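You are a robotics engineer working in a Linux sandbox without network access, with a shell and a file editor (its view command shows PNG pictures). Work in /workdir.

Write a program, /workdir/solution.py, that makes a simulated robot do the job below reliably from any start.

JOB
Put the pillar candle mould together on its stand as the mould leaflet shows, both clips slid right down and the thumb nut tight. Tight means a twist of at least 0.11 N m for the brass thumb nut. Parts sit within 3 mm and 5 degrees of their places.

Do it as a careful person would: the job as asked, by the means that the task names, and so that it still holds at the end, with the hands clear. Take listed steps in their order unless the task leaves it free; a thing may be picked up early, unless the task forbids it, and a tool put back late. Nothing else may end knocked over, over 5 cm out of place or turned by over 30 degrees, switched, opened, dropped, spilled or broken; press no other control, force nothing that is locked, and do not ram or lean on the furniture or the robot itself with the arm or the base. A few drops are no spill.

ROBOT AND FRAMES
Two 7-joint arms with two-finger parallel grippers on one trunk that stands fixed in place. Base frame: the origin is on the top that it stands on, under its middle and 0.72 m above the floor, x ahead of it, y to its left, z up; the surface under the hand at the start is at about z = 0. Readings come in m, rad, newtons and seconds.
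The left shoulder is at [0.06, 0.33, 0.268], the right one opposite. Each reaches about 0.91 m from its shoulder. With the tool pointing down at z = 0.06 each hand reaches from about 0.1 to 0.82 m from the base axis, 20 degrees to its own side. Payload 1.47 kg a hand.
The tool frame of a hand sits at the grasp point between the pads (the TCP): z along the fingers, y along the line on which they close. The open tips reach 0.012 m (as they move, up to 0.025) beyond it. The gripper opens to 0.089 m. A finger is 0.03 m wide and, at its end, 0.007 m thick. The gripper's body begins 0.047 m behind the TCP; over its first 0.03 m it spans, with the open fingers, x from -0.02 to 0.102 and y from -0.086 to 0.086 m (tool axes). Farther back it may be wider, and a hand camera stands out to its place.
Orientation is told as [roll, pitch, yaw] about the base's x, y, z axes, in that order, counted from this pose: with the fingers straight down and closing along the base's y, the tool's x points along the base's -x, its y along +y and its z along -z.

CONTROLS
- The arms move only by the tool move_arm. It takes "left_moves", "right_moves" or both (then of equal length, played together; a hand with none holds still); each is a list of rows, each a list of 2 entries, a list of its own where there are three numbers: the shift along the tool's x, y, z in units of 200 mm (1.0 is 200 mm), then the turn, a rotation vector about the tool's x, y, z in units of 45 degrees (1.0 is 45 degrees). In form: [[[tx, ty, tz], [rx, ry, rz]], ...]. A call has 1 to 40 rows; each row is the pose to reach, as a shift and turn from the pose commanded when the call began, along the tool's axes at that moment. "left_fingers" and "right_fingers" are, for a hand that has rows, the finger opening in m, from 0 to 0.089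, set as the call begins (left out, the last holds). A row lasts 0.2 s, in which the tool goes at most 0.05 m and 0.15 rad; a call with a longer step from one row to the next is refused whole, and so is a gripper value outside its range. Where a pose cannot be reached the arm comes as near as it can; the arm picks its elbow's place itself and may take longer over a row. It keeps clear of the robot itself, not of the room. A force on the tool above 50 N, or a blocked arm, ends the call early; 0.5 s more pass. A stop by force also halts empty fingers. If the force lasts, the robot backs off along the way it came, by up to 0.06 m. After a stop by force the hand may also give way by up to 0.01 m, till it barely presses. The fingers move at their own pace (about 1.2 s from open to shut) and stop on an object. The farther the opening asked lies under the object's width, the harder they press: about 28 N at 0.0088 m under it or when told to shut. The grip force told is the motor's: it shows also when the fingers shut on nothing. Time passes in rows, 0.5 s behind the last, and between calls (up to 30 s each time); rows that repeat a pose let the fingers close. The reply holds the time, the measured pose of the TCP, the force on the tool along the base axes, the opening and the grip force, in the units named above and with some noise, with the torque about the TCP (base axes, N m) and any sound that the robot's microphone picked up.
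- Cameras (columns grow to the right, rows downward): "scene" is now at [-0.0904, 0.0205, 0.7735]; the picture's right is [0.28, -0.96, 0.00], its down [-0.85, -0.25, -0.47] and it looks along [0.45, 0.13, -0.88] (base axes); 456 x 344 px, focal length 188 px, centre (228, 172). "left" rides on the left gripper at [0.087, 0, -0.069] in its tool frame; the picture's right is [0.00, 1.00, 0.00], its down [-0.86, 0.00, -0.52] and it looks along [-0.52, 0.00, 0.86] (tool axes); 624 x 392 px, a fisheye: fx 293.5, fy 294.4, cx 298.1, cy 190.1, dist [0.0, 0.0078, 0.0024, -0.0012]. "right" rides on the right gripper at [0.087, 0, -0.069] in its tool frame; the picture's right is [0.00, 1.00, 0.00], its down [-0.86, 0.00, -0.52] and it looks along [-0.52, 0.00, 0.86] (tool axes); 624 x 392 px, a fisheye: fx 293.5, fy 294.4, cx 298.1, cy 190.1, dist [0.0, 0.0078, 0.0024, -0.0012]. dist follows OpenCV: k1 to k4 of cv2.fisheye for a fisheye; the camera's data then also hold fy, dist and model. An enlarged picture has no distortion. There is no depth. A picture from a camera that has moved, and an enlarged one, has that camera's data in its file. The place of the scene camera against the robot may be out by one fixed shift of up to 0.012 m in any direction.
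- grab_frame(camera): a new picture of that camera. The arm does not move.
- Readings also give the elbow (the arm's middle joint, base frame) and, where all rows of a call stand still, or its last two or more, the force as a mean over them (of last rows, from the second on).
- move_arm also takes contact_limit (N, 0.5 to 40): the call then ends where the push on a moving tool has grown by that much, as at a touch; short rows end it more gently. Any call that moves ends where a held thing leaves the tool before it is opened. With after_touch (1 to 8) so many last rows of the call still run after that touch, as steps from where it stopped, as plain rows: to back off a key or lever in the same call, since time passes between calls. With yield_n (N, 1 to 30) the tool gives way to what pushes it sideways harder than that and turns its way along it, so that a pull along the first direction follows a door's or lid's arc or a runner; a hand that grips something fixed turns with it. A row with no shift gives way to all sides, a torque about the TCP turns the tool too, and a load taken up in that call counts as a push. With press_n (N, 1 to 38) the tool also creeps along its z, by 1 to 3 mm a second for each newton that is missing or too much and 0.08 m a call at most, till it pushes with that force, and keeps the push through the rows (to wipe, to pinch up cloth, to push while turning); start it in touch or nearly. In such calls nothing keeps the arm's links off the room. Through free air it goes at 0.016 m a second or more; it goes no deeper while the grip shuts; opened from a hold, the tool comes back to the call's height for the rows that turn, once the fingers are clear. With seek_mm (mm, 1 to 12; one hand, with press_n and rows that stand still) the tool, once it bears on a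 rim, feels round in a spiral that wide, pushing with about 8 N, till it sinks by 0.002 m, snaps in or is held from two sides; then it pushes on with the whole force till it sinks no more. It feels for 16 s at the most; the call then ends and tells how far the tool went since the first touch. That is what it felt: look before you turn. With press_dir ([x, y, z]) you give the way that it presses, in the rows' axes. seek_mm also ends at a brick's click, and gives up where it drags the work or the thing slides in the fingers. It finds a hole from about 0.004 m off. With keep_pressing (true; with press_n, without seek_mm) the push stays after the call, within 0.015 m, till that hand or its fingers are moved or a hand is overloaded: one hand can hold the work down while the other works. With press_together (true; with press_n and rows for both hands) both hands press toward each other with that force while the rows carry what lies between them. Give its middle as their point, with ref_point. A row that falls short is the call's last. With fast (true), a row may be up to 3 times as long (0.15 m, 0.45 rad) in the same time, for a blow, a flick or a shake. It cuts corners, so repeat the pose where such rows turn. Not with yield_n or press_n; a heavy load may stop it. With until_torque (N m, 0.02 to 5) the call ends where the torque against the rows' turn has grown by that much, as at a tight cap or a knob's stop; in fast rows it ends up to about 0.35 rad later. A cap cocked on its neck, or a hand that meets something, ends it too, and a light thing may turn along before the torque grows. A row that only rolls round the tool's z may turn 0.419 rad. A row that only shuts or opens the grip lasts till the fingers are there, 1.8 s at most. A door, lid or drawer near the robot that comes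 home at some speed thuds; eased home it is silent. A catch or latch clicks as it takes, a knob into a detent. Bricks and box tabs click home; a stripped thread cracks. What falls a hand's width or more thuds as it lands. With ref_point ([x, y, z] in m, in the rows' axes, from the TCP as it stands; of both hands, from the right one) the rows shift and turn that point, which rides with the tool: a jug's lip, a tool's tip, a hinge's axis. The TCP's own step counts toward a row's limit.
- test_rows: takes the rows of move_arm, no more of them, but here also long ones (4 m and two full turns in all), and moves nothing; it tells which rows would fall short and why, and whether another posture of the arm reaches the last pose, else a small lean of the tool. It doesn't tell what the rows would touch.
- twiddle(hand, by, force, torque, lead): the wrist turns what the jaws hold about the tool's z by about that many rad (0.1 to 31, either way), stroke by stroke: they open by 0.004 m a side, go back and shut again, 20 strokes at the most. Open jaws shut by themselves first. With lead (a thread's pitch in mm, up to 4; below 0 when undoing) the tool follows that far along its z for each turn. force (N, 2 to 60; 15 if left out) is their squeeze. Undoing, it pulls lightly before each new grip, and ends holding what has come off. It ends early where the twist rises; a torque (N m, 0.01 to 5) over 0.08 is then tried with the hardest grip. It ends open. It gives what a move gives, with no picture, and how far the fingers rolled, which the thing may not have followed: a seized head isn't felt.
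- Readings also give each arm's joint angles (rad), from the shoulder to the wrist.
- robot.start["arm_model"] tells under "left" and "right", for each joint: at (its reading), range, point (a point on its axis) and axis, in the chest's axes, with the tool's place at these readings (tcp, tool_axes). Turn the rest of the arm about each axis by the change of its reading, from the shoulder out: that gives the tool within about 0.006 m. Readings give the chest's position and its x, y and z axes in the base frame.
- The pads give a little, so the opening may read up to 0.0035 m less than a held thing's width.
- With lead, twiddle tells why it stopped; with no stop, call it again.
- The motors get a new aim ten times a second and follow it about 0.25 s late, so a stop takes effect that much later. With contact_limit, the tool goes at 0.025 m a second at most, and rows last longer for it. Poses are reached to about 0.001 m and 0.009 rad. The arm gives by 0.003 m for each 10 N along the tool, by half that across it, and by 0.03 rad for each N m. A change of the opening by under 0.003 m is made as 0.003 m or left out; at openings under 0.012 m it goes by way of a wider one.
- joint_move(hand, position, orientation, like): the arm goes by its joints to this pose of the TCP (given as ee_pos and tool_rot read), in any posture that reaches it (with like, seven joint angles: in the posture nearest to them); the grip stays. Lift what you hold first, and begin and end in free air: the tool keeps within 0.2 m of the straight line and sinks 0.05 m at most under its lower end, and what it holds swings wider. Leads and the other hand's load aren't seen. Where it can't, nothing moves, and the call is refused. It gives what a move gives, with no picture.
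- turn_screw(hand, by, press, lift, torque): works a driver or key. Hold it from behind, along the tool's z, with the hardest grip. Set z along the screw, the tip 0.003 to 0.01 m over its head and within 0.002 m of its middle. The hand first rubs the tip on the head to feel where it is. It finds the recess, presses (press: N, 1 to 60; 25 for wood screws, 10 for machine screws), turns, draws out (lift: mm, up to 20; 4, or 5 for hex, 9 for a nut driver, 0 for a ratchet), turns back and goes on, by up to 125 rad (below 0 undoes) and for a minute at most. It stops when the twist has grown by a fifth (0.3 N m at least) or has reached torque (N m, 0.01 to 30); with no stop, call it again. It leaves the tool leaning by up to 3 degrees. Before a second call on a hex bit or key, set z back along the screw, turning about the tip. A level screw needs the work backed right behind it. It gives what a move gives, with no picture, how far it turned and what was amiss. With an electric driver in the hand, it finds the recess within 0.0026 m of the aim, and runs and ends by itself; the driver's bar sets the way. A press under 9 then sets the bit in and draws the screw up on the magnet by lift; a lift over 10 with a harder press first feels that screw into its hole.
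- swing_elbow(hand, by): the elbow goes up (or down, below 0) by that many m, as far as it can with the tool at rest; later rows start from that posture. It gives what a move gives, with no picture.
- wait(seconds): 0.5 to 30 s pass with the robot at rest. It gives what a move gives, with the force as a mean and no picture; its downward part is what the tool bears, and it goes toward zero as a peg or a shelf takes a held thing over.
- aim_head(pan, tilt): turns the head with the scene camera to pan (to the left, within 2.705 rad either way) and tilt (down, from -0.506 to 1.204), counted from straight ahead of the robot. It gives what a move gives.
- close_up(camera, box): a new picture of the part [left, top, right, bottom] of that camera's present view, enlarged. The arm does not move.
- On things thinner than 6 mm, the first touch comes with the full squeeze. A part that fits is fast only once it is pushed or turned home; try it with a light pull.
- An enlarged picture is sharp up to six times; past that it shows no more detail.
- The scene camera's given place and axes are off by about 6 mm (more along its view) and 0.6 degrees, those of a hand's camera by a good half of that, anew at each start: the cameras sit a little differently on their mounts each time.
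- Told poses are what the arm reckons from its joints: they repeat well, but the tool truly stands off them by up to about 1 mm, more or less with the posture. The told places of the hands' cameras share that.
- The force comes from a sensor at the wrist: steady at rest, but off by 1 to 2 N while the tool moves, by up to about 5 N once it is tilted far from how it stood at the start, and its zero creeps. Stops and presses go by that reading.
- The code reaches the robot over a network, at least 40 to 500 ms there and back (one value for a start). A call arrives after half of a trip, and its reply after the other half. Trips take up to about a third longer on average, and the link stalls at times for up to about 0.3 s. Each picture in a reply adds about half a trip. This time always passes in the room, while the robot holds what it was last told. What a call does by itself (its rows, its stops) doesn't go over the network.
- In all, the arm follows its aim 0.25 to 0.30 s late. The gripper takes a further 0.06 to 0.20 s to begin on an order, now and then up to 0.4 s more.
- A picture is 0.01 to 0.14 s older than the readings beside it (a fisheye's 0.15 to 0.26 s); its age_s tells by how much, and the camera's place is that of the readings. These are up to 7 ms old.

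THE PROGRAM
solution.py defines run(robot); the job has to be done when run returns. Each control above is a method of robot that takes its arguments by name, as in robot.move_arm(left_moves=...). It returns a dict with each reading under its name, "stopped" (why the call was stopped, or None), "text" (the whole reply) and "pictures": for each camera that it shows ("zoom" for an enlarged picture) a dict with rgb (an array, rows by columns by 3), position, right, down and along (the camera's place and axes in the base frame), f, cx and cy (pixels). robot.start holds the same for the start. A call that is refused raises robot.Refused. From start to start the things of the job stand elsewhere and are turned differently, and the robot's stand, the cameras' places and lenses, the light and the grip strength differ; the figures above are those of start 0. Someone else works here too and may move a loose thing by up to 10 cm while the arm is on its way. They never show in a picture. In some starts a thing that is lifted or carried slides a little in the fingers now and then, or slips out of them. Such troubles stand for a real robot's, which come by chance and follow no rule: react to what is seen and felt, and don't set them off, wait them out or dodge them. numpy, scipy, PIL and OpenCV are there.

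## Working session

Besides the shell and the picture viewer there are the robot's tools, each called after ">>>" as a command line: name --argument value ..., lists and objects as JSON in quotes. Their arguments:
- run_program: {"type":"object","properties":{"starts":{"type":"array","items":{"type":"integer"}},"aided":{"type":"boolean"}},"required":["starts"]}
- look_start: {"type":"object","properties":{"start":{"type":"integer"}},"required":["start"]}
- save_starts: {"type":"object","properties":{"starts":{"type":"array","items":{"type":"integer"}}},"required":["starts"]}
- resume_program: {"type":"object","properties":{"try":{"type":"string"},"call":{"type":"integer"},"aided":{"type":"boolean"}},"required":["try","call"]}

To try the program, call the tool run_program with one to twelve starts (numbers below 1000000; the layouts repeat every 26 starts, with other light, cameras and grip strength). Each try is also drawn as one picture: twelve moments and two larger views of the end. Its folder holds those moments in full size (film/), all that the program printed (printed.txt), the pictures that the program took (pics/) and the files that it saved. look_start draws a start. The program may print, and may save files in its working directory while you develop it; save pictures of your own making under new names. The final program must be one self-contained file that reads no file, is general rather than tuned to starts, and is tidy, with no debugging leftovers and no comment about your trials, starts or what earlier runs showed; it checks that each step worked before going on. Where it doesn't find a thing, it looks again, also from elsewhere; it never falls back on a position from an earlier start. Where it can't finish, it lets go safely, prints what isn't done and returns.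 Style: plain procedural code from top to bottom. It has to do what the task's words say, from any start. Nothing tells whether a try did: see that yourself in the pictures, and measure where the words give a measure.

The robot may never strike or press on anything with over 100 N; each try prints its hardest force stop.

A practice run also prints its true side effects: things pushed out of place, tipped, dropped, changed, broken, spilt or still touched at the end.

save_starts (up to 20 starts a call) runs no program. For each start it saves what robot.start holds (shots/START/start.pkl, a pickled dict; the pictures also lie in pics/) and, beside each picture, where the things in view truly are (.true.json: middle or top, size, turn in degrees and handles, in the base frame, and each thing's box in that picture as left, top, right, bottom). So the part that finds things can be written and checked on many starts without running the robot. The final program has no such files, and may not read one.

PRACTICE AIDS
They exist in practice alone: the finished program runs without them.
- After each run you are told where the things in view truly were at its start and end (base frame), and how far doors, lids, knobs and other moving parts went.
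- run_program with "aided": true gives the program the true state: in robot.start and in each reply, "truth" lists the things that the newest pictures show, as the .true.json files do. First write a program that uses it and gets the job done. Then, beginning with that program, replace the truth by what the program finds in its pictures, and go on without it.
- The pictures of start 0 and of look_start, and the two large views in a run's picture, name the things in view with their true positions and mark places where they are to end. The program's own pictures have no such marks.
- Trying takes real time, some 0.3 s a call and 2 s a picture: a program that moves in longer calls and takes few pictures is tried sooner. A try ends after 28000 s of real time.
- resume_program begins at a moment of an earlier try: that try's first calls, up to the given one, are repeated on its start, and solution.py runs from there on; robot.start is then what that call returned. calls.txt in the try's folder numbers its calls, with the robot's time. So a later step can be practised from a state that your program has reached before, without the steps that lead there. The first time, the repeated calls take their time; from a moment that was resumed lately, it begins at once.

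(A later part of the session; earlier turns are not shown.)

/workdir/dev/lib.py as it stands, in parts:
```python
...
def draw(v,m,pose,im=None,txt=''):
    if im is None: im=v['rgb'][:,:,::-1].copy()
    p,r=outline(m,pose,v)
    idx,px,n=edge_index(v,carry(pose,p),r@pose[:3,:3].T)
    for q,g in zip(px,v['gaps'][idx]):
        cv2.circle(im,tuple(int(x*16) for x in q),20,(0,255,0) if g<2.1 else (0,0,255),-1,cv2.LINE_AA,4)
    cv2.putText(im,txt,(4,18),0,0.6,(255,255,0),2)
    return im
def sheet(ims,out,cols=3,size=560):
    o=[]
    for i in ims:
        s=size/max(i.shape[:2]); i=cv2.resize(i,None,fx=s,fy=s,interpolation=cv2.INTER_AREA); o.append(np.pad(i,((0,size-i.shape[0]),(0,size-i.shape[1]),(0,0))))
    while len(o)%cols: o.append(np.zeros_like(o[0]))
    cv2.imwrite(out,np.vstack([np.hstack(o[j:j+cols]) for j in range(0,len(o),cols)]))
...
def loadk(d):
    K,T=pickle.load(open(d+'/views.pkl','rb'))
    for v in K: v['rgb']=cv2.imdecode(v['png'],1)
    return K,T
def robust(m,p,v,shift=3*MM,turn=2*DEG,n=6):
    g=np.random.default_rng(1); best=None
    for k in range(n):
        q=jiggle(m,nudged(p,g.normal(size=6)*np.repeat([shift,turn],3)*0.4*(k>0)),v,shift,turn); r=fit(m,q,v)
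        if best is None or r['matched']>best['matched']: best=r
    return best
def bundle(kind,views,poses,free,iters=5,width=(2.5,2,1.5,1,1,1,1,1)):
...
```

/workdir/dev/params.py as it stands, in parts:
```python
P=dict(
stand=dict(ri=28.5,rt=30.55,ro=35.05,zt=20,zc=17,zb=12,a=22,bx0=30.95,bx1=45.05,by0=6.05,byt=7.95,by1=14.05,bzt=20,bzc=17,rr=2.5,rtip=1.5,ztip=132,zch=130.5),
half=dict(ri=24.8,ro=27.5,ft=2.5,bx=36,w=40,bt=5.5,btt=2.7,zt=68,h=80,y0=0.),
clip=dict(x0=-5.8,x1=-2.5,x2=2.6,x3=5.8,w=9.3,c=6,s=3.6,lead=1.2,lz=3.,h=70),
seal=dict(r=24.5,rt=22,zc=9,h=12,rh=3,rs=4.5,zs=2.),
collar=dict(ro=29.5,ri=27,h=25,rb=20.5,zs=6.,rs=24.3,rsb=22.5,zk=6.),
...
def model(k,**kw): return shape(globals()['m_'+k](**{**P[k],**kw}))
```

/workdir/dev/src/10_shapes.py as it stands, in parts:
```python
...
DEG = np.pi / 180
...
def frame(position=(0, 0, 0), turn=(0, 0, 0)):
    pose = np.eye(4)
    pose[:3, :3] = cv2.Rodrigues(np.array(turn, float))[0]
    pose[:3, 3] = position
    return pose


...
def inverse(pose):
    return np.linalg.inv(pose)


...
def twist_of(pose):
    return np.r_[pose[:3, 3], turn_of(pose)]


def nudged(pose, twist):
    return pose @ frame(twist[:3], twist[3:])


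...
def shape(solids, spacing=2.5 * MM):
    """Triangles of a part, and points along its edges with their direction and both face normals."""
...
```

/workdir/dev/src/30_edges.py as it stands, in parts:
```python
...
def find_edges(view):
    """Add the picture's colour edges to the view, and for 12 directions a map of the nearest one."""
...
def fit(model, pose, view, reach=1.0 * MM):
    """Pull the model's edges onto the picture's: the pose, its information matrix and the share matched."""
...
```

```bash
cd /workdir && cat dev/src/30_edges.py dev/params.py dev/lib.py
```

```text
# ---------------------------------------------------------------- measuring a part by its edges

def project(view, points):
    local = (points - view["pose"][:3, 3]) @ view["pose"][:3, :3]
    if view["fisheye"]:
        off_axis = np.maximum(norm(local[..., :2]), 1e-9)
        angle = np.arctan2(off_axis, local[..., 2])
        scale = angle * (1 + angle ** 2 * np.polyval(view["dist"][::-1], angle ** 2)) / off_axis
    else:
        scale = 1 / np.maximum(local[..., 2], 0.01)
    return local[..., :2] * scale[..., None] * view["focal"] + view["centre"]


def sample(image, pixels):
    flat = np.float32(pixels).reshape(-1, 2)
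    rows = -(-len(flat) // 1000)
    grid = np.resize(flat, (rows, 1000, 2))
    values = cv2.remap(image, grid, None, cv2.INTER_LINEAR, borderMode=cv2.BORDER_REPLICATE)
    return values.reshape(-1, *image.shape[2:])[:len(flat)].reshape(*pixels.shape[:-1], *image.shape[2:])


def in_picture(view, pixels, border=3):
    size = np.array(view["rgb"].shape[1::-1])
    return np.all((pixels > border) & (pixels < size - 1 - border), axis=-1)


def find_edges(view):
    """Add the picture's colour edges to the view, and for 12 directions a map of the nearest one."""
    smooth = cv2.GaussianBlur(np.sqrt(np.float32(view["rgb"]) + 20), (0, 0), 1.2)
    gx, gy = cv2.Scharr(smooth, -1, 1, 0) / 32, cv2.Scharr(smooth, -1, 0, 1) / 32
    xx, yy, xy = (gx * gx).sum(2), (gy * gy).sum(2), (gx * gy).sum(2)
    strength = np.sqrt((xx + yy + np.hypot(xx - yy, 2 * xy)) / 2)
    rows, columns = np.nonzero(strength > max(0.06, 3.5 * np.percentile(strength, 40)))
    direction = np.arctan2(2 * xy, xx - yy)[rows, columns] / 2
    normals = np.c_[np.cos(direction), np.sin(direction)]
    step = normals / np.abs(normals).max(1, keepdims=True)
    pixels, peak = np.c_[columns, rows], strength[rows, columns]
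    ahead, behind = sample(strength, pixels + step), sample(strength, pixels - step)
    flanks = np.minimum(sample(strength, pixels + 2.5 * normals), sample(strength, pixels - 2.5 * normals))
    crest = (peak > ahead) & (peak >= behind) & (flanks < 0.6 * peak)
    shift = (ahead - behind)[crest] / (2 * (2 * peak - ahead - behind)[crest])
    pixels, direction = pixels[crest], direction[crest]
    view["edge_points"] = np.vstack([[-1e4, -1e4], pixels + step[crest] * shift[:, None]])
    view["edge_normals"] = np.vstack([[1, 0], normals[crest]])
    view["edge_strength"] = np.r_[0, peak[crest]]
    gaps, nearest = [], []
    for k in range(12):
        chosen = np.flatnonzero(np.abs(np.sin(direction - k * np.pi / 12)) < np.sin(18 * DEG))
        blank = np.ones(strength.shape, np.uint8)
        blank[pixels[chosen, 1], pixels[chosen, 0]] = 0
        gap, label = cv2.distanceTransformWithLabels(blank, cv2.DIST_L2, 5, labelType=cv2.DIST_LABEL_PIXEL)
        gap[[0, -1]] = gap[:, [0, -1]] = 1e3
        gaps.append(np.minimum(gap, 1e3))
        nearest.append(np.int32(np.r_[0, chosen + 1])[label])
    view["gaps"], view["nearest"] = np.array(gaps), np.array(nearest)


def edge_index(view, points, runs):
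    """Where model edge points fall in the edge maps, with their pixels and their normals in the picture."""
    pixels = project(view, points)
    along = unit(project(view, points + runs * 1e-4) - pixels)
    normals = along[..., ::-1] * [1, -1]
    bins = np.rint(np.arctan2(normals[..., 1], normals[..., 0]) * 12 / np.pi).astype(int) % 12
    cell = np.rint(np.clip(pixels, 0, np.array(view["rgb"].shape[1::-1]) - 1)).astype(int)
    return (bins, cell[..., 1], cell[..., 0]), pixels, normals


def hidden(eye, points, triangles):
    corners = triangles - eye
    corners = corners[np.linalg.det(corners) < -1e-13]
    weights = np.float32(np.linalg.inv(corners).transpose(2, 0, 1)) @ np.float32(points - eye).T
    return ((weights.min(0) > 0) & (weights.sum(0) > 1.003)).any(0)


def outline(model, pose, view):
    """The edge points of the model, and their directions, that this view shows."""
    eye = carry(inverse(pose), view["pose"][:3, 3])
    first, second = ((normal * unit(eye - model["points"])).sum(1) for normal in model["normals"])
    crease = model["sharp"] & (np.minimum(first, second) > 0.06)
    chosen = np.flatnonzero(crease | (first * second < 0))
    points = model["points"][chosen]
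    screens = np.vstack([model["triangles"], carry(inverse(pose), view["screens"])])
    chosen = chosen[~hidden(eye, points, screens) & in_picture(view, project(view, carry(pose, points)))]
    return model["points"][chosen], model["runs"][chosen]


def pixel_size(view, point):
    return norm(point - view["pose"][:3, 3]) / view["focal"][0]


def mismatch(view, poses, points, runs, reach):
    """For each pose, the mean gap between model and picture edges, as a share of the reach in pixels."""
    turns = poses[:, :3, :3].transpose(0, 2, 1)
    index = edge_index(view, points @ turns + poses[:, None, :3, 3], runs @ turns)[0]
    return np.minimum(view["gaps"][index] / reach, 1).mean(1)


def jiggle(model, pose, view, shift, turn):
    """The best match among random poses that lie ever closer round the best one so far."""
    chance = np.random.default_rng(0)
    size = pixel_size(view, pose[:3, 3])
    for scale in (1, 0.7, 0.45, 0.3, 0.2):
        points, runs = outline(model, pose, view)
        if len(points) < 20:
            break
        some = chance.permutation(len(points))[:90]
        steps = chance.normal(size=(400, 6)) * scale * np.repeat([shift, turn], 3)
        steps[0] = 0
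        poses = np.tile(pose, (len(steps), 1, 1))
        poses[:, :3, :3] = Rotation.from_rotvec(steps[:, 3:]).as_matrix() @ pose[:3, :3]
        poses[:, :3, 3] = carry(pose, points.mean(0)) + steps[:, :3] - poses[:, :3, :3] @ points.mean(0)
        reach = max(2.5, 1.2 * scale * shift / size)
        pose = poses[np.argmin(mismatch(view, poses, points[some], runs[some], reach))]
    return pose


def fit(model, pose, view, reach=1.0 * MM):
    """Pull the model's edges onto the picture's: the pose, its information matrix and the share matched."""
    start, size = pose, pixel_size(view, pose[:3, 3])
    prior = np.diag(np.repeat([1 / (3 * MM), 1 / (5 * DEG)], 3) ** 2)
    final = max(0.8, 0.1 * MM / size)
    for step, width in enumerate(np.r_[np.geomspace(max(reach / size, final), final, 12), [final] * 3]):
        if step % 4 == 0:
            points, runs = outline(model, pose, view)
            if len(points) < 20:
                return dict(pose=start, information=prior, matched=0.0)
        index, pixels, normals = edge_index(view, carry(pose, points), runs @ pose[:3, :3].T)
        nearest = view["nearest"][index]
        offsets = view["edge_points"][nearest] - pixels
        gaps = (offsets * normals).sum(1)
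        misses = np.maximum(np.abs(gaps), norm(offsets) - 1.5)
        weights = np.minimum(1, view["edge_strength"][nearest] / 0.2) / (1 + (misses / width) ** 2) ** 2 / width ** 2
        slopes = np.array([((project(view, carry(nudged(pose, small), points)) - pixels) * normals).sum(1)
                           for small in np.eye(6) * 1e-6]).T / 1e-6
        information = slopes.T @ (slopes * weights[:, None]) + prior
        pull = slopes.T @ (weights * gaps) - prior @ twist_of(inverse(start) @ pose)
        pose = nudged(pose, np.linalg.solve(information, pull))
    return dict(pose=pose, information=information, matched=np.mean(np.exp(-(misses / (2.5 * final)) ** 2)))


P=dict(
stand=dict(ri=28.5,rt=30.55,ro=35.05,zt=20,zc=17,zb=12,a=22,bx0=30.95,bx1=45.05,by0=6.05,byt=7.95,by1=14.05,bzt=20,bzc=17,rr=2.5,rtip=1.5,ztip=132,zch=130.5),
half=dict(ri=24.8,ro=27.5,ft=2.5,bx=36,w=40,bt=5.5,btt=2.7,zt=68,h=80,y0=0.),
clip=dict(x0=-5.8,x1=-2.5,x2=2.6,x3=5.8,w=9.3,c=6,s=3.6,lead=1.2,lz=3.,h=70),
seal=dict(r=24.5,rt=22,zc=9,h=12,rh=3,rs=4.5,zs=2.),
collar=dict(ro=29.5,ri=27,h=25,rb=20.5,zs=6.,rs=24.3,rsb=22.5,zk=6.),
nut=dict(r=13,rt=12,c=1.,h=12,rh=2.8),
bar=dict(l=38,w=8,h=10,rh=3,rs=4.3,zs=1.5))
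def m_stand(ri,rt,ro,zt,zc,zb,a,bx0,bx1,by0,byt,by1,bzt,bzc,rr,rtip,ztip,zch):
    S=[lathe([(0.01,zb),(rr,zb),(rr,zch),(rtip,ztip),(0.01,ztip)],24)]
    for s in (1,-1):
        S.append(loft([[(r*np.cos(t),s*r*np.sin(t),z) for r,z in [(ri,zb),(ri,zc),(rt,zt),(ro,zt),(ro,zc),(ro,zb)]] for t in np.linspace(a,180-a,19)*DEG]))
        for e in (1,-1):
            S.append(loft([[(e*x,s*y,z) for y,z in [(by0,zb),(by0,bzc),(byt,bzt),(by1,bzt),(by1,bzc),(by1,zb)]] for x in (bx0,bx1)]))
    return S
def m_half(ri,ro,ft,bx,w,bt,btt,zt,h,y0):
    def sec(b):
        a0=np.arcsin(ft/ro); a1=np.arcsin(y0/ri)
        outer=[(ro*np.cos(t),ro*np.sin(t)) for t in np.linspace(a0,np.pi-a0,25)]
        inner=[(ri*np.cos(t),ri*np.sin(t)) for t in np.linspace(np.pi-a1,a1,25)]
        return [(w,b),(bx,b),(bx,ft)]+outer+[(-bx,ft),(-bx,b),(-w,b),(-w,y0),(-bx-1,y0),(-bx,y0)]+inner+[(bx,y0),(bx+1,y0),(w,y0)]
    return [extrude((0,sec(bt)),(zt,sec(bt)),(h,sec(btt)))]
def m_clip(x0,x1,x2,x3,w,c,s,lead,lz,h):
    def sec(e): return [(x0,s+e),(x0,w),(x3,w),(x3,-w),(x0,-w),(x0,-s-e),(x1,-s-e),(x1,-c-e),(x2,-c-e),(x2,c+e),(x1,c+e),(x1,s+e)]
    return [extrude((0,sec(lead)),(lz,sec(0)),(h-lz,sec(0)),(h,sec(lead)))]
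def m_seal(r,rt,zc,h,rh,rs,zs): return [lathe([(rs,0),(r,0),(r,zc),(rt,h),(rh,h),(rh,zs)])]
def m_collar(ro,ri,h,rb,zs,rs,rsb,zk): return [lathe([(rb,0),(rsb,0),(rs,zs),(ro,zs),(ro,h),(ri,h)])]
def m_nut(r,rt,c,h,rh): return [lathe([(rh,0),(rt,0),(r,c),(r,h-c),(rt,h),(rh,h)],32)]
def m_bar(l,w,h,rh,rs,zs):
    rim=[(l,y) for y in (-w/2,0,w/2)]+[(x,w) for x in (l,14,6,2,-2,-6,-14,-l)]
    rim+=[(-x,-y) for x,y in rim]
    an=(np.arange(len(rim))-1)*2*np.pi/len(rim)
    return [loft([[(rs*np.cos(a),rs*np.sin(a),0),(x,y,0),(x,y,h),(rh*np.cos(a),rh*np.sin(a),h),(rh*np.cos(a),rh*np.sin(a),zs)] for (x,y),a in zip(rim,an)],ring=True)]
def model(k,**kw): return shape(globals()['m_'+k](**{**P[k],**kw}))
import json,glob,sys,time,pickle
for f in ['dev/src/10_shapes.py','dev/params.py','dev/src/30_edges.py']: exec(open('/workdir/'+f).read())
def loadv(f,fix=np.eye(4),edges=True):
    c=json.load(open(f[:-4]+'.json')); T=np.eye(4); T[:3,:3]=Rotation.from_matrix(np.array([c['right'],c['down'],c['along']]).T).as_matrix(); T[:3,3]=c['position']
    v=dict(told=T,pose=T@fix,focal=np.array([c['f'],c.get('fy',c['f'])]),centre=np.array([c['cx'],c['cy']])-0.5,fisheye='dist' in c,dist=np.array(c.get('dist',[0])),rgb=cv2.imread(f)[:,:,::-1].copy(),screens=np.zeros((0,3,3)),name=f)
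    if edges: find_edges(v)
    return v
def draw(v,m,pose,im=None,txt=''):
    if im is None: im=v['rgb'][:,:,::-1].copy()
    p,r=outline(m,pose,v)
    idx,px,n=edge_index(v,carry(pose,p),r@pose[:3,:3].T)
    for q,g in zip(px,v['gaps'][idx]):
        cv2.circle(im,tuple(int(x*16) for x in q),20,(0,255,0) if g<2.1 else (0,0,255),-1,cv2.LINE_AA,4)
    cv2.putText(im,txt,(4,18),0,0.6,(255,255,0),2)
    return im
def sheet(ims,out,cols=3,size=560):
    o=[]
    for i in ims:
        s=size/max(i.shape[:2]); i=cv2.resize(i,None,fx=s,fy=s,interpolation=cv2.INTER_AREA); o.append(np.pad(i,((0,size-i.shape[0]),(0,size-i.shape[1]),(0,0))))
    while len(o)%cols: o.append(np.zeros_like(o[0]))
    cv2.imwrite(out,np.vstack([np.hstack(o[j:j+cols]) for j in range(0,len(o),cols)]))
def show(p): return f"{np.round(p[:3,3]*1e3,2)} rpy {np.round(Rotation.from_matrix(p[:3,:3]).as_euler('xyz',degrees=True),2)}"
np.set_printoptions(suppress=True,linewidth=200)
def loadk(d):
    K,T=pickle.load(open(d+'/views.pkl','rb'))
    for v in K: v['rgb']=cv2.imdecode(v['png'],1)
    return K,T
def robust(m,p,v,shift=3*MM,turn=2*DEG,n=6):
    g=np.random.default_rng(1); best=None
    for k in range(n):
        q=jiggle(m,nudged(p,g.normal(size=6)*np.repeat([shift,turn],3)*0.4*(k>0)),v,shift,turn); r=fit(m,q,v)
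        if best is None or r['matched']>best['matched']: best=r
    return best
def bundle(kind,views,poses,free,iters=5,width=(2.5,2,1.5,1,1,1,1,1)):
    for it in range(iters):
        m=model(kind); ms=[]
        for k in free:
            for e in (1e-3,-1e-3):
                m2=model(kind,**{k:P[kind][k]+e})
                if len(m2['points'])==len(m['points']): break
            ms.append((m2['points']-m['points'])/e)
        tree=cKDTree(m['points']); H=np.eye(len(free))*1.; g=np.zeros(len(free)); mm=[]
        for i,v in enumerate(views):
            r=fit(m,poses[i],v,0.6*MM); pose=poses[i]=r['pose']; mm.append(r['matched'])
            p,ru=outline(m,pose,v); ii=tree.query(p)[1]
            idx,px,n=edge_index(v,carry(pose,p),ru@pose[:3,:3].T); ne=v['nearest'][idx]; off=v['edge_points'][ne]-px; gaps=(off*n).sum(1)
            w=np.minimum(1,v['edge_strength'][ne]/0.2)/(1+(np.maximum(abs(gaps),norm(off)-1.5)/width[it])**2)**2
            A=np.array([((project(v,carry(nudged(pose,s),p))-px)*n).sum(1) for s in np.eye(6)*1e-6]).T/1e-6
            B=np.array([((project(v,carry(pose,p+d[ii]*1e-3))-px)*n).sum(1) for d in ms]).T/1e-3
            AA=np.linalg.inv(A.T@(A*w[:,None])+np.eye(6)*10); AB=A.T@(B*w[:,None])
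            H+=B.T@(B*w[:,None])-AB.T@AA@AB; g+=B.T@(w*gaps)-AB.T@AA@(A.T@(w*gaps))
        d=np.linalg.solve(H,g)*1.3
        for k,x in zip(free,d): P[kind][k]=round(float(P[kind][k]+x),3)
    print(kind,np.round(mm,2),P[kind],'sd',np.round(np.sqrt(np.diag(np.linalg.inv(H))),2))
```

```bash
cd /workdir && cat dev/collect.py dev/t2.py dev/tile.py
```

```text
import pickle
def keep(v,**kw):
    if v is None: return
    d={k:x for k,x in v.items() if k in('told','pose','tool','hand','focal','centre','fisheye','dist','screens')}; d['png']=cv2.imencode('.png',v['rgb'])[1]; d.update(kw); KEPT.append(d)
KEPT=[]
def cube(c,r): return np.array(c)+r*np.vstack([np.eye(3),-np.eye(3)])
def run(robot):
    cell=new_cell(robot); T={}
    for h in HANDS: park(cell,h)
    for h in HANDS:
        for b in (35,-10,-55):
            travel(cell,h,arm_pose(cell,h,(SIDE[h]*b*DEG,0.27,0.33,0,-15*DEG,0)),0.33)
            r=robot.grab_frame(camera=h); v=view_from(cell,h,r['pictures'][h]); keep(v,tag='survey')
            for t in r['truth']:
                T[(t['name'],tuple(t['centre']))]=t
                if any(k in t['name'] for k in ('seal','half','blue','collar','bar','nut','stand')) and norm(np.array(t['centre'][:2])-v['pose'][:2,3])<(0.25 if 'half' in t['name'] else 0.17):
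                    keep(close_view(cell,h,cube(t['centre'],max(t['size'])*0.65)),tag='far',truth=t)
        park(cell,h)
    st=[t for t in T.values() if 'stand' in t['name']][0]; c=np.array(st['centre'])*[1,1,0]
    for h in HANDS:
        if norm((c-shoulder(cell,h))[:2])>0.65: continue
        for roll,tilt,dd in ((-2.0,0,.09),(-0.7,25,.2),(0.7,-20,.09),(2.0,10,.14)):
            tm=arm_terms(cell,h,frame(c)); p=arm_pose(cell,h,(tm[0],tm[1],0.10,0,0,roll))@turned(tilt*DEG*Y)@frame((0,0,-dd))
            ok=travel(cell,h,p,0.19); print(h,ok,cell['reading'][h+'_joint angles'],file=open('log.txt','a'))
            keep(close_view(cell,h,np.vstack([cube(c+0.016*Z,0.045)*[1,1,0]+0.016*Z,c+0.132*Z])),tag='stand',truth=st)
        keep(wide_view(cell,h),tag='wide')
        park(cell,h)
    for h in HANDS:
        for t in T.values():
            c=np.array(t['centre'])
            if any(k in t['name'] for k in ('seal','half','blue','collar','bar','nut')) and (c[1]>0)==(h=='left'):
                tm=arm_terms(cell,h,frame(c)); roll=np.random.choice([-1,1])*np.random.uniform(1.2 if c[0]>0.3 and h=='right' else 0,2 if tm[1]>0.22 else 1.2)
                p=arm_pose(cell,h,(tm[0],tm[1],t['foot_top_z'][1],0,(25*DEG if tm[1]<0.19 else 0),roll))@frame((0,0,-0.1 if c[2]<0.03 else -0.06))
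                travel(cell,h,p,0.22)
                keep(close_view(cell,h,cube(c,max(t['size'])*0.6)),tag='near',truth=t)
        park(cell,h)
    pickle.dump((KEPT,list(T.values())),open('views.pkl','wb'))
exec(open('dev/lib.py').read())
V=[];Q=[]; m=model('stand')
for d in ('runs/008_start2','runs/008_start18'):
    K,T=loadk(d)
    for v in K:
        if v['tag']=='stand':
            find_edges(v); V.append(v); Q.append(robust(m,frame(np.array(v['truth']['centre'])*[1,1,0],-90*DEG*Z),v,turn=0.5*DEG)['pose'])
free=[k for k in P['stand'] if k not in('ro','zt')]
for k in range(3): bundle('stand',V,Q,free,6)
for q in Q: print(show(q))
m=model('stand'); sheet([draw(v,m,q) for v,q in list(zip(V,Q))[:6]],'dev/a.png',3,500)
# hand-eye with free scale
for g in range(4):
    F=[fit(m,q,v) for v,q in zip(V[4*g:4*g+4],Q[4*g:4*g+4])]
    def res(x,full=False):
        o=[]
        for v,f in zip(V[4*g:4*g+4],F):
            rel=inverse(v['pose'])@f['pose']; rel[:3,3]*=1+x[10]
            e=twist_of(inverse(frame(x[6:9],x[9]*Z))@nudged(v['told'],x[:6])@rel); o.append(e*[1e3,1e3,1e3,200,200,200])
        return np.array(o) if full else np.ravel(o)
    x=least_squares(res,np.r_[np.zeros(6),Q[4*g][:3,3],-np.pi/2,0]).x
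    print(np.round(x[:3]*1e3,2),np.round(x[3:6]/DEG,2),np.round(x[6:9]*1e3,2),round(x[9]/DEG,2),round(x[10],4),np.round(res(x,True).std(0),2))
import sys,cv2,numpy as np
# usage: tile.py out cols scale rot(0/1) files...
out,cols,sc,rot=sys.argv[1],int(sys.argv[2]),float(sys.argv[3]),int(sys.argv[4])
ims=[]
for f in sys.argv[5:]:
    im=cv2.imread(f)
    if rot: im=im[::-1,::-1].copy()
    im=cv2.resize(im,None,fx=sc,fy=sc,interpolation=cv2.INTER_CUBIC if sc>1 else cv2.INTER_AREA)
    cv2.putText(im,f.split('/')[-1][:-4],(3,12),0,0.4,(0,255,255),1); ims.append(im)
H=max(i.shape[0] for i in ims);W=max(i.shape[1] for i in ims)
ims=[np.pad(i,((0,H-i.shape[0]),(0,W-i.shape[1]),(0,0))) for i in ims]
while len(ims)%cols: ims.append(np.zeros_like(ims[0]))
cv2.imwrite(out,np.vstack([np.hstack(ims[j:j+cols]) for j in range(0,len(ims),cols)]))
```

View /workdir/start0/pics/000_scene.png

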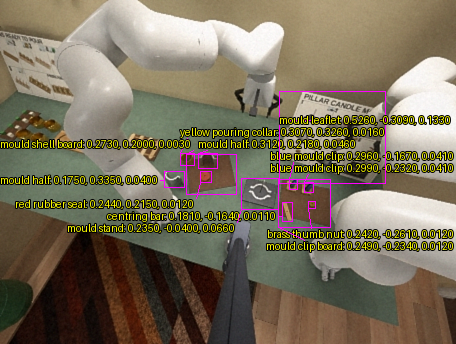

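```bash
cd /workdir && python3 - <<'E'
exec(open('dev/lib.py').read())
K,T=loadk('runs/009_start32')
for t in T: print(t)
print([(v['tag'],v['hand'],v['rgb'].shape[:2],v.get('truth',{}).get('name')) for v in K])
E
```

```text
{'name': 'red rubber seal', 'centre': [0.303, 0.271, 0.012], 'size': [0.049, 0.049, 0.012], 'yaw': -71.0, 'tilt': 0, 'foot_top_z': [0.006, 0.018]}
{'name': 'mould half', 'centre': [0.39, 0.37, 0.014], 'size': [0.08, 0.027, 0.08], 'yaw': 90.0, 'tilt': 90, 'foot_top_z': [0.0, 0.027]}
{'name': 'blue mould clip', 'centre': [0.303, -0.24, 0.041], 'size': [0.012, 0.019, 0.07], 'yaw': -85.0, 'tilt': 0, 'foot_top_z': [0.006, 0.076]}
{'name': 'mould half', 'centre': [0.229, 0.339, 0.046], 'size': [0.08, 0.027, 0.08], 'yaw': 111.0, 'tilt': 0, 'foot_top_z': [0.006, 0.086]}
{'name': 'blue mould clip', 'centre': [0.298, -0.175, 0.041], 'size': [0.012, 0.019, 0.07], 'yaw': -85.0, 'tilt': 0, 'foot_top_z': [0.006, 0.076]}
{'name': 'yellow pouring collar', 'centre': [0.238, 0.222, 0.019], 'size': [0.059, 0.059, 0.025], 'yaw': 8.0, 'tilt': 0, 'foot_top_z': [0.006, 0.031]}
{'name': 'centring bar', 'centre': [0.291, -0.333, 0.011], 'size': [0.076, 0.016, 0.01], 'yaw': -95.0, 'tilt': 0, 'foot_top_z': [0.006, 0.016]}
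{'name': 'brass thumb nut', 'centre': [0.187, -0.362, 0.01], 'size': [0.026, 0.026, 0.012], 'yaw': -70.0, 'tilt': 20, 'foot_top_z': [-0.001, 0.021]}
{'name': 'mould leaflet', 'centre': [0.521, -0.296, 0.133], 'size': [0.42, 0.193, 0.265], 'yaw': -78.0, 'tilt': 0, 'foot_top_z': [0.0, 0.265]}
{'name': 'drilled craft stick', 'centre': [0.32, 0.498, 0.015], 'size': [0.018, 0.114, 0.002], 'yaw': -90.0, 'tilt': 0, 'foot_top_z': [0.014, 0.016]}
{'name': 'sticky-footed wick', 'centre': [0.2, 0.501, 0.037], 'size': [0.015, 0.015, 0.067], 'yaw': 0.0, 'tilt': 0, 'foot_top_z': [0.004, 0.071]}
{'name': 'drilled craft stick', 'centre': [0.32, 0.546, 0.015], 'size': [0.018, 0.114, 0.002], 'yaw': -90.0, 'tilt': 0, 'foot_top_z': [0.014, 0.016]}
{'name': 'sticky-footed wick', 'centre': [0.2, 0.547, 0.037], 'size': [0.015, 0.015, 0.067], 'yaw': 0.0, 'tilt': 0, 'foot_top_z': [0.004, 0.071]}
{'name': 'drilled craft stick', 'centre': [0.32, 0.594, 0.015], 'size': [0.018, 0.114, 0.002], 'yaw': -90.0, 'tilt': 0, 'foot_top_z': [0.014, 0.016]}
{'name': 'sticky-footed wick', 'centre': [0.2, 0.593, 0.037], 'size': [0.015, 0.015, 0.067], 'yaw': 0.0, 'tilt': 0, 'foot_top_z': [0.004, 0.071]}
{'name': 'stick board', 'centre': [0.32, 0.57, 0.007], 'size': [0.18, 0.125, 0.014], 'yaw': -90.0, 'tilt': 0, 'foot_top_z': [0.0, 0.014]}
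{'name': 'mould shell board', 'centre': [0.269, 0.287, 0.003], 'size': [0.21, 0.17, 0.006], 'yaw': -82.0, 'tilt': 0, 'foot_top_z': [0.0, 0.006]}
{'name': 'mould clip board', 'centre': [0.253, -0.244, 0.012], 'size': [0.21, 0.17, 0.024], 'yaw': -85.0, 'tilt': 0, 'foot_top_z': [0.0, 0.024]}
{'name': 'mould stand', 'centre': [0.235, -0.04, 0.066], 'size': [0.14, 0.11, 0.132], 'yaw': -90.0, 'tilt': 0, 'foot_top_z': [0.0, 0.132]}
[('survey', 'left', (392, 624), None), ('far', 'left', (624, 624), 'mould half'), ('far', 'left', (624, 624), 'mould half'), ('survey', 'left', (392, 624), None), ('far', 'left', (624, 624), 'red rubber seal'), ('far', 'left', (624, 624), 'mould half'), ('far', 'left', (624, 624), 'mould half'), ('far', 'left', (624, 624), 'yellow pouring collar'), ('survey', 'left', (392, 624), None), ('far', 'left', (624, 624), 'yellow pouring collar'), ('far', 'left', (624, 624), 'mould stand'), ('survey', 'right', (392, 624), None), ('survey', 'right', (392, 624), None), ('far', 'right', (624, 624), 'blue mould clip'), ('far', 'right', (624, 624), 'blue mould clip'), ('far', 'right', (624, 624), 'centring bar'), ('survey', 'right', (392, 624), None), ('far', 'right', (624, 624), 'blue mould clip'), ('far', 'right', (624, 624), 'mould stand'), ('stand', 'left', (624, 624), 'mould stand'), ('stand', 'left', (624, 624), 'mould stand'), ('stand', 'left', (624, 624), 'mould stand'), ('stand', 'left', (624, 624), 'mould stand'), ('wide', 'left', (392, 624), None), ('stand', 'right', (624, 624), 'mould stand'), ('stand', 'right', (624, 624), 'mould stand'), ('stand', 'right', (624, 624), 'mould stand'), ('stand', 'right', (624, 624), 'mould stand'), ('wide', 'right', (392, 624), None), ('near', 'left', (624, 624), 'red rubber seal'), ('near', 'left', (624, 624), 'mould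 half'), ('near', 'left', (624, 624), 'mould half'), ('near', 'left', (624, 624), 'yellow pouring collar'), ('near', 'right', (624, 624), 'blue mould clip'), ('near', 'right', (624, 624), 'blue mould clip'), ('near', 'right', (624, 624), 'centring bar'), ('near', 'right', (624, 624), 'brass thumb nut')]
```

```bash
cd /workdir && cat > dev/t3.py <<'E'
exec(open('dev/lib.py').read())
# per-run hand-eye using truth stand, store corrected views
import os
KIND={'red rubber seal':'seal','mould half':'half','blue mould clip':'clip','yellow pouring collar':'collar','centring bar':'bar','brass thumb nut':'nut','mould stand':'stand'}
m=model('stand'); out={}
for d in sys.argv[1:]:
    K,T=loadk(d)
    for h in ('left','right'):
        V=[v for v in K if v['tag']=='stand' and v['hand']==h]
        F=[]
        for v in V:
            find_edges(v); F.append(robust(m,frame(np.array(v['truth']['centre'])*[1,1,0],-90*DEG*Z),v,turn=0.5*DEG))
        good=[(v,f) for v,f in zip(V,F) if f['matched']>0.55]
        if len(good)<2: print(d,h,'few',[f['matched'] for f in F]); continue
        def res(x,full=False):
            o=[]
            for v,f in good:
                rel=inverse(v['pose'])@f['pose']
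                e=twist_of(inverse(frame(x[6:9],x[9]*Z))@nudged(v['told'],x[:6])@rel); o.append(e*[1e3,1e3,1e3,200,200,200])
            return np.array(o) if full else np.r_[np.ravel(o),x[8]*1e3]
        x=least_squares(res,np.r_[np.zeros(6),good[0][1]['pose'][:3,3],-np.pi/2]).x
        print(d[-2:],h,np.round([f['matched'] for f in F],2),np.round(x[:3]*1e3,1),np.round(x[3:6]/DEG,2),np.round(x[6:9]*1e3,2),round(x[9]/DEG,2),np.round(res(x,True).std(0),2))
        np.save(d+'/mount_'+h+'.npy',frame(x[:3],x[3:6]))
        for v in V: v.pop('gaps'); v.pop('nearest')
E
ls -d runs/009* runs/008* | xargs -n 7 -P 2 python3 dev/t3.py
```

```text
40 left [0.84 0.85 0.83 0.84] [-1.5  1.1 -1.9] [ 0.38 -0.14 -0.12] [234.9  -39.83   0.87] -89.89 [0.64 0.46 0.27 0.83 0.96 0.21]
40 right [0.82 0.9  0.8  0.85] [ 2.8 -0.3  1.8] [ 0.36  0.09 -0.09] [234.3  -40.02   0.89] -89.9 [0.6  0.6  0.45 0.94 0.88 0.39]
41 left [0.82 0.84 0.81 0.82] [ 2.3  4.5 -3.8] [ 0.16  0.46 -0.13] [234.8  -38.79   0.53] -89.62 [0.33 0.47 0.68 0.69 0.91 0.27]
41 right [0.8  0.88 0.8  0.84] [0.9 3.3 0.7] [ 0.15 -0.21  0.03] [234.07 -39.78   0.8 ] -89.9 [0.52 0.56 0.49 0.93 0.89 0.33]
runs/009_start43 left few []
43 right [0.81 0.83 0.81 0.81] [-1.4  1.1 -2.3] [ 0.25 -0.48 -0.11] [ 234.73 -439.82    0.89] -89.98 [0.64 0.51 0.32 0.96 0.96 0.28]
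45 left [0.81 0.83 0.8  0.79] [-0.3  2.3  1. ] [0.07 0.   0.09] [235.09 -39.74   0.93] -89.93 [0.67 0.6  0.4  0.87 1.02 0.18]
45 right [0.8  0.89 0.8  0.85] [ 3.2 -0.1 -1.4] [ 0.48 -0.05  0.24] [234.65 -39.76   0.84] -89.99 [0.49 0.58 0.52 0.91 0.87 0.33]
47 left [0.83 0.84 0.83 0.84] [0.7 1.5 4.9] [0.73 0.24 0.1 ] [235.39 -38.6    0.66] -90.23 [0.48 0.51 0.64 0.87 0.91 0.19]
47 right [0.8  0.88 0.8  0.83] [-0.5  1.7 -1.1] [ 0.37  0.18 -0.04] [234.67 -39.84   0.8 ] -89.95 [0.43 0.63 0.75 0.92 0.92 0.21]
48 left [0.81 0.85 0.82 0.8 ] [-0.2 -3.7  2.6] [0.09 0.18 0.1 ] [184.74   9.75   0.57] -89.94 [0.49 0.29 0.19 0.22 0.29 0.13]
48 right [0.8  0.87 0.79 0.84] [-0.8  2.3  1.7] [ 0.47  0.22 -0.28] [185.03   9.83   0.89] -89.77 [0.52 0.69 0.54 0.91 0.89 0.4 ]
18 left [0.82 0.86 0.85 0.81] [ 0.2 -2.   6.5] [0.22 0.21 0.09] [235.62 -90.75   0.37] -89.96 [0.21 0.32 0.32 0.55 0.4  0.11]
18 right [0.84 0.88 0.8  0.88] [-2.6  3.5 -4.8] [ 0.25 -0.1   0.04] [234.99 -89.75   0.53] -89.88 [0.36 0.45 0.37 0.65 0.69 0.26]
t2 left [0.83 0.88 0.84 0.81] [-0.9  2.3 -3. ] [0.27 0.06 0.03] [235.85 -39.58   0.48] -89.89 [0.4  0.3  0.2  0.54 0.77 0.19]
t2 right [0.82 0.85 0.8  0.87] [-2.7  2.   1. ] [ 0.69 -0.09  0.31] [235.25 -40.05   0.64] -89.92 [0.52 0.47 0.38 0.64 0.71 0.34]
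runs/008_start7 left few []
t7 right [0.83 0.87 0.83 0.83] [-4.9  2.6 -5.2] [ 0.44  0.17 -0.16] [ 184.9  -389.49    0.23] -89.97 [0.32 0.19 0.16 0.33 0.39 0.29]
26 left [0.83 0.84 0.8  0.82] [0.9 0.4 3.2] [ 0.45  0.2  -0.02] [235.08 -39.81   0.87] -89.88 [0.62 0.53 0.3  0.92 1.02 0.24]
26 right [0.81 0.89 0.79 0.84] [-0.9 -0.6  0.2] [ 0.21  0.22 -0.31] [234.75 -39.6    1.02] -89.92 [0.59 0.74 0.53 1.01 0.91 0.36]
27 left [0.81 0.85 0.8  0.8 ] [-5.5  1.3  0.9] [ 0.44  0.   -0.04] [184.57  10.36   0.72] -89.77 [0.55 0.43 0.37 0.97 0.92 0.21]
27 right [0.8  0.89 0.8  0.85] [-2.1 -0.2 -2. ] [ 0.55 -0.11 -0.26] [184.36  10.18   0.89] -89.84 [0.56 0.59 0.33 0.9  0.93 0.4 ]
32 left [0.84 0.86 0.83 0.81] [1.  3.3 0.2] [0.29 0.04 0.22] [235.32 -40.02   0.86] -90.06 [0.62 0.49 0.32 0.84 1.   0.27]
32 right [0.85 0.91 0.82 0.87] [-0.9  0.4 -1. ] [ 0.48 -0.36  0.24] [236.27 -39.65   0.47] -90.17 [0.24 0.42 0.16 0.62 0.28 0.12]
34 left [0.83 0.83 0.81 0.82] [-0.2  4.2  6.2] [ 0.3   0.15 -0.14] [284.67 -89.31   0.87] -89.82 [0.62 0.56 0.32 0.92 1.03 0.11]
34 right [0.83 0.9  0.8  0.87] [-3.7  3.3  0.9] [0.44 0.01 0.05] [284.26 -89.65   0.9 ] -89.84 [0.47 0.69 0.52 1.03 0.83 0.21]
```

```bash
cd /workdir && cat > dev/t2.py <<'E'
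exec(open('dev/lib.py').read())
V=[];Q=[]; P['stand']['ztip']=131;P['stand']['zch']=129.5; m=model('stand')
for d in ('runs/009_start26','runs/009_start32','runs/009_start41'):
    K,T=loadk(d)
    for v in K:
        if v['tag']=='stand':
            find_edges(v); V.append(v); Q.append(robust(m,frame(np.array(v['truth']['centre'])*[1,1,0],-90*DEG*Z),v,turn=0.5*DEG)['pose'])
free=[k for k in P['stand'] if k not in('ro','zt')]
for k in range(3): bundle('stand',V,Q,free,6)
m=model('stand'); sheet([draw(v,m,q) for v,q in list(zip(V,Q))[:4]],'dev/a.png',2,620)
# hand-eye with free scale
for g in range(6):
    F=[fit(m,q,v) for v,q in zip(V[4*g:4*g+4],Q[4*g:4*g+4])]
    def res(x,full=False):
        o=[]
        for v,f in zip(V[4*g:4*g+4],F):
            rel=inverse(v['pose'])@f['pose']; rel[:3,3]*=1+x[10]
            e=twist_of(inverse(frame(x[6:9],x[9]*Z))@nudged(v['told'],x[:6])@rel); o.append(e*[1e3,1e3,1e3,200,200,200])
        return np.array(o) if full else np.ravel(o)
    x=least_squares(res,np.r_[np.zeros(6),Q[4*g][:3,3],-np.pi/2,0]).x
    print(np.round(x[:3]*1e3,2),np.round(x[3:6]/DEG,2),np.round(x[6:9]*1e3,2),round(x[9]/DEG,2),round(x[10],4),np.round(res(x,True).std(0),2))
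E
python3 dev/t2.py
```

```text
stand [0.84 0.85 0.84 0.83 0.83 0.91 0.83 0.86 0.84 0.86 0.85 0.81 0.85 0.91 0.87 0.87 0.83 0.85 0.84 0.82 0.83 0.9  0.85 0.85] {'ri': 28.521, 'rt': 30.47, 'ro': 35.05, 'zt': 20, 'zc': 16.274, 'zb': 12.087, 'a': 21.957, 'bx0': 30.897, 'bx1': 44.997, 'by0': 6.049, 'byt': 7.897, 'by1': 14.068, 'bzt': 20.02, 'bzc': 16.953, 'rr': 2.493, 'rtip': 1.53, 'ztip': 129.992, 'zch': 128.775} sd [0.01 0.01 0.06 0.03 0.03 0.01 0.01 0.01 0.01 0.01 0.03 0.04 0.   0.01 0.1  0.1 ]
stand [0.88 0.89 0.87 0.87 0.86 0.95 0.86 0.91 0.88 0.91 0.89 0.85 0.88 0.96 0.9  0.92 0.87 0.89 0.88 0.86 0.86 0.95 0.88 0.9 ] {'ri': 28.545, 'rt': 30.472, 'ro': 35.05, 'zt': 20, 'zc': 16.403, 'zb': 12.041, 'a': 21.951, 'bx0': 30.902, 'bx1': 45.001, 'by0': 6.051, 'byt': 7.897, 'by1': 14.068, 'bzt': 20.021, 'bzc': 16.948, 'rr': 2.492, 'rtip': 1.53, 'ztip': 130.059, 'zch': 128.842} sd [0.01 0.01 0.08 0.03 0.03 0.01 0.01 0.01 0.01 0.01 0.03 0.04 0.   0.01 0.1  0.1 ]
stand [0.88 0.89 0.87 0.87 0.86 0.95 0.86 0.91 0.88 0.91 0.89 0.85 0.88 0.96 0.9  0.92 0.87 0.89 0.88 0.86 0.86 0.95 0.88 0.9 ] {'ri': 28.545, 'rt': 30.472, 'ro': 35.05, 'zt': 20, 'zc': 16.4, 'zb': 12.041, 'a': 21.952, 'bx0': 30.902, 'bx1': 45.001, 'by0': 6.051, 'byt': 7.897, 'by1': 14.068, 'bzt': 20.021, 'bzc': 16.948, 'rr': 2.492, 'rtip': 1.53, 'ztip': 130.06, 'zch': 128.843} sd [0.01 0.01 0.08 0.03 0.03 0.01 0.01 0.01 0.01 0.01 0.03 0.04 0.   0.01 0.1  0.1 ]
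[ 0.8  -0.88  2.28] [ 0.11  0.22 -0.01] [234.9  -39.95   2.35] -89.95 -0.0005 [0.03 0.14 0.08 0.1  0.08 0.03]
[-0.97 -1.54 -1.85] [-0.13  0.22 -0.25] [235.06 -39.63   2.57] -90.02 0.0032 [0.06 0.15 0.11 0.12 0.11 0.08]
[ 0.92  2.27 -1.34] [-0.03  0.06  0.22] [235.14 -40.18   2.26] -90.11 0.0019 [0.03 0.02 0.08 0.06 0.08 0.11]
[-0.85  0.65 -3.27] [ 0.38 -0.36  0.24] [236.31 -39.72   1.48] -90.15 0.005 [0.19 0.24 0.25 0.1  0.11 0.12]
[ 2.3   2.48 -2.22] [-0.17  0.45 -0.1 ] [234.66 -38.85   1.42] -89.72 -0.0071 [0.13 0.3  0.82 0.13 0.28 0.2 ]
[ 0.93  2.11 -0.8 ] [-0.17 -0.22  0.08] [234.31 -39.81   1.83] -89.99 0.0027 [0.1  0.17 0.21 0.1  0.09 0.1 ]
```

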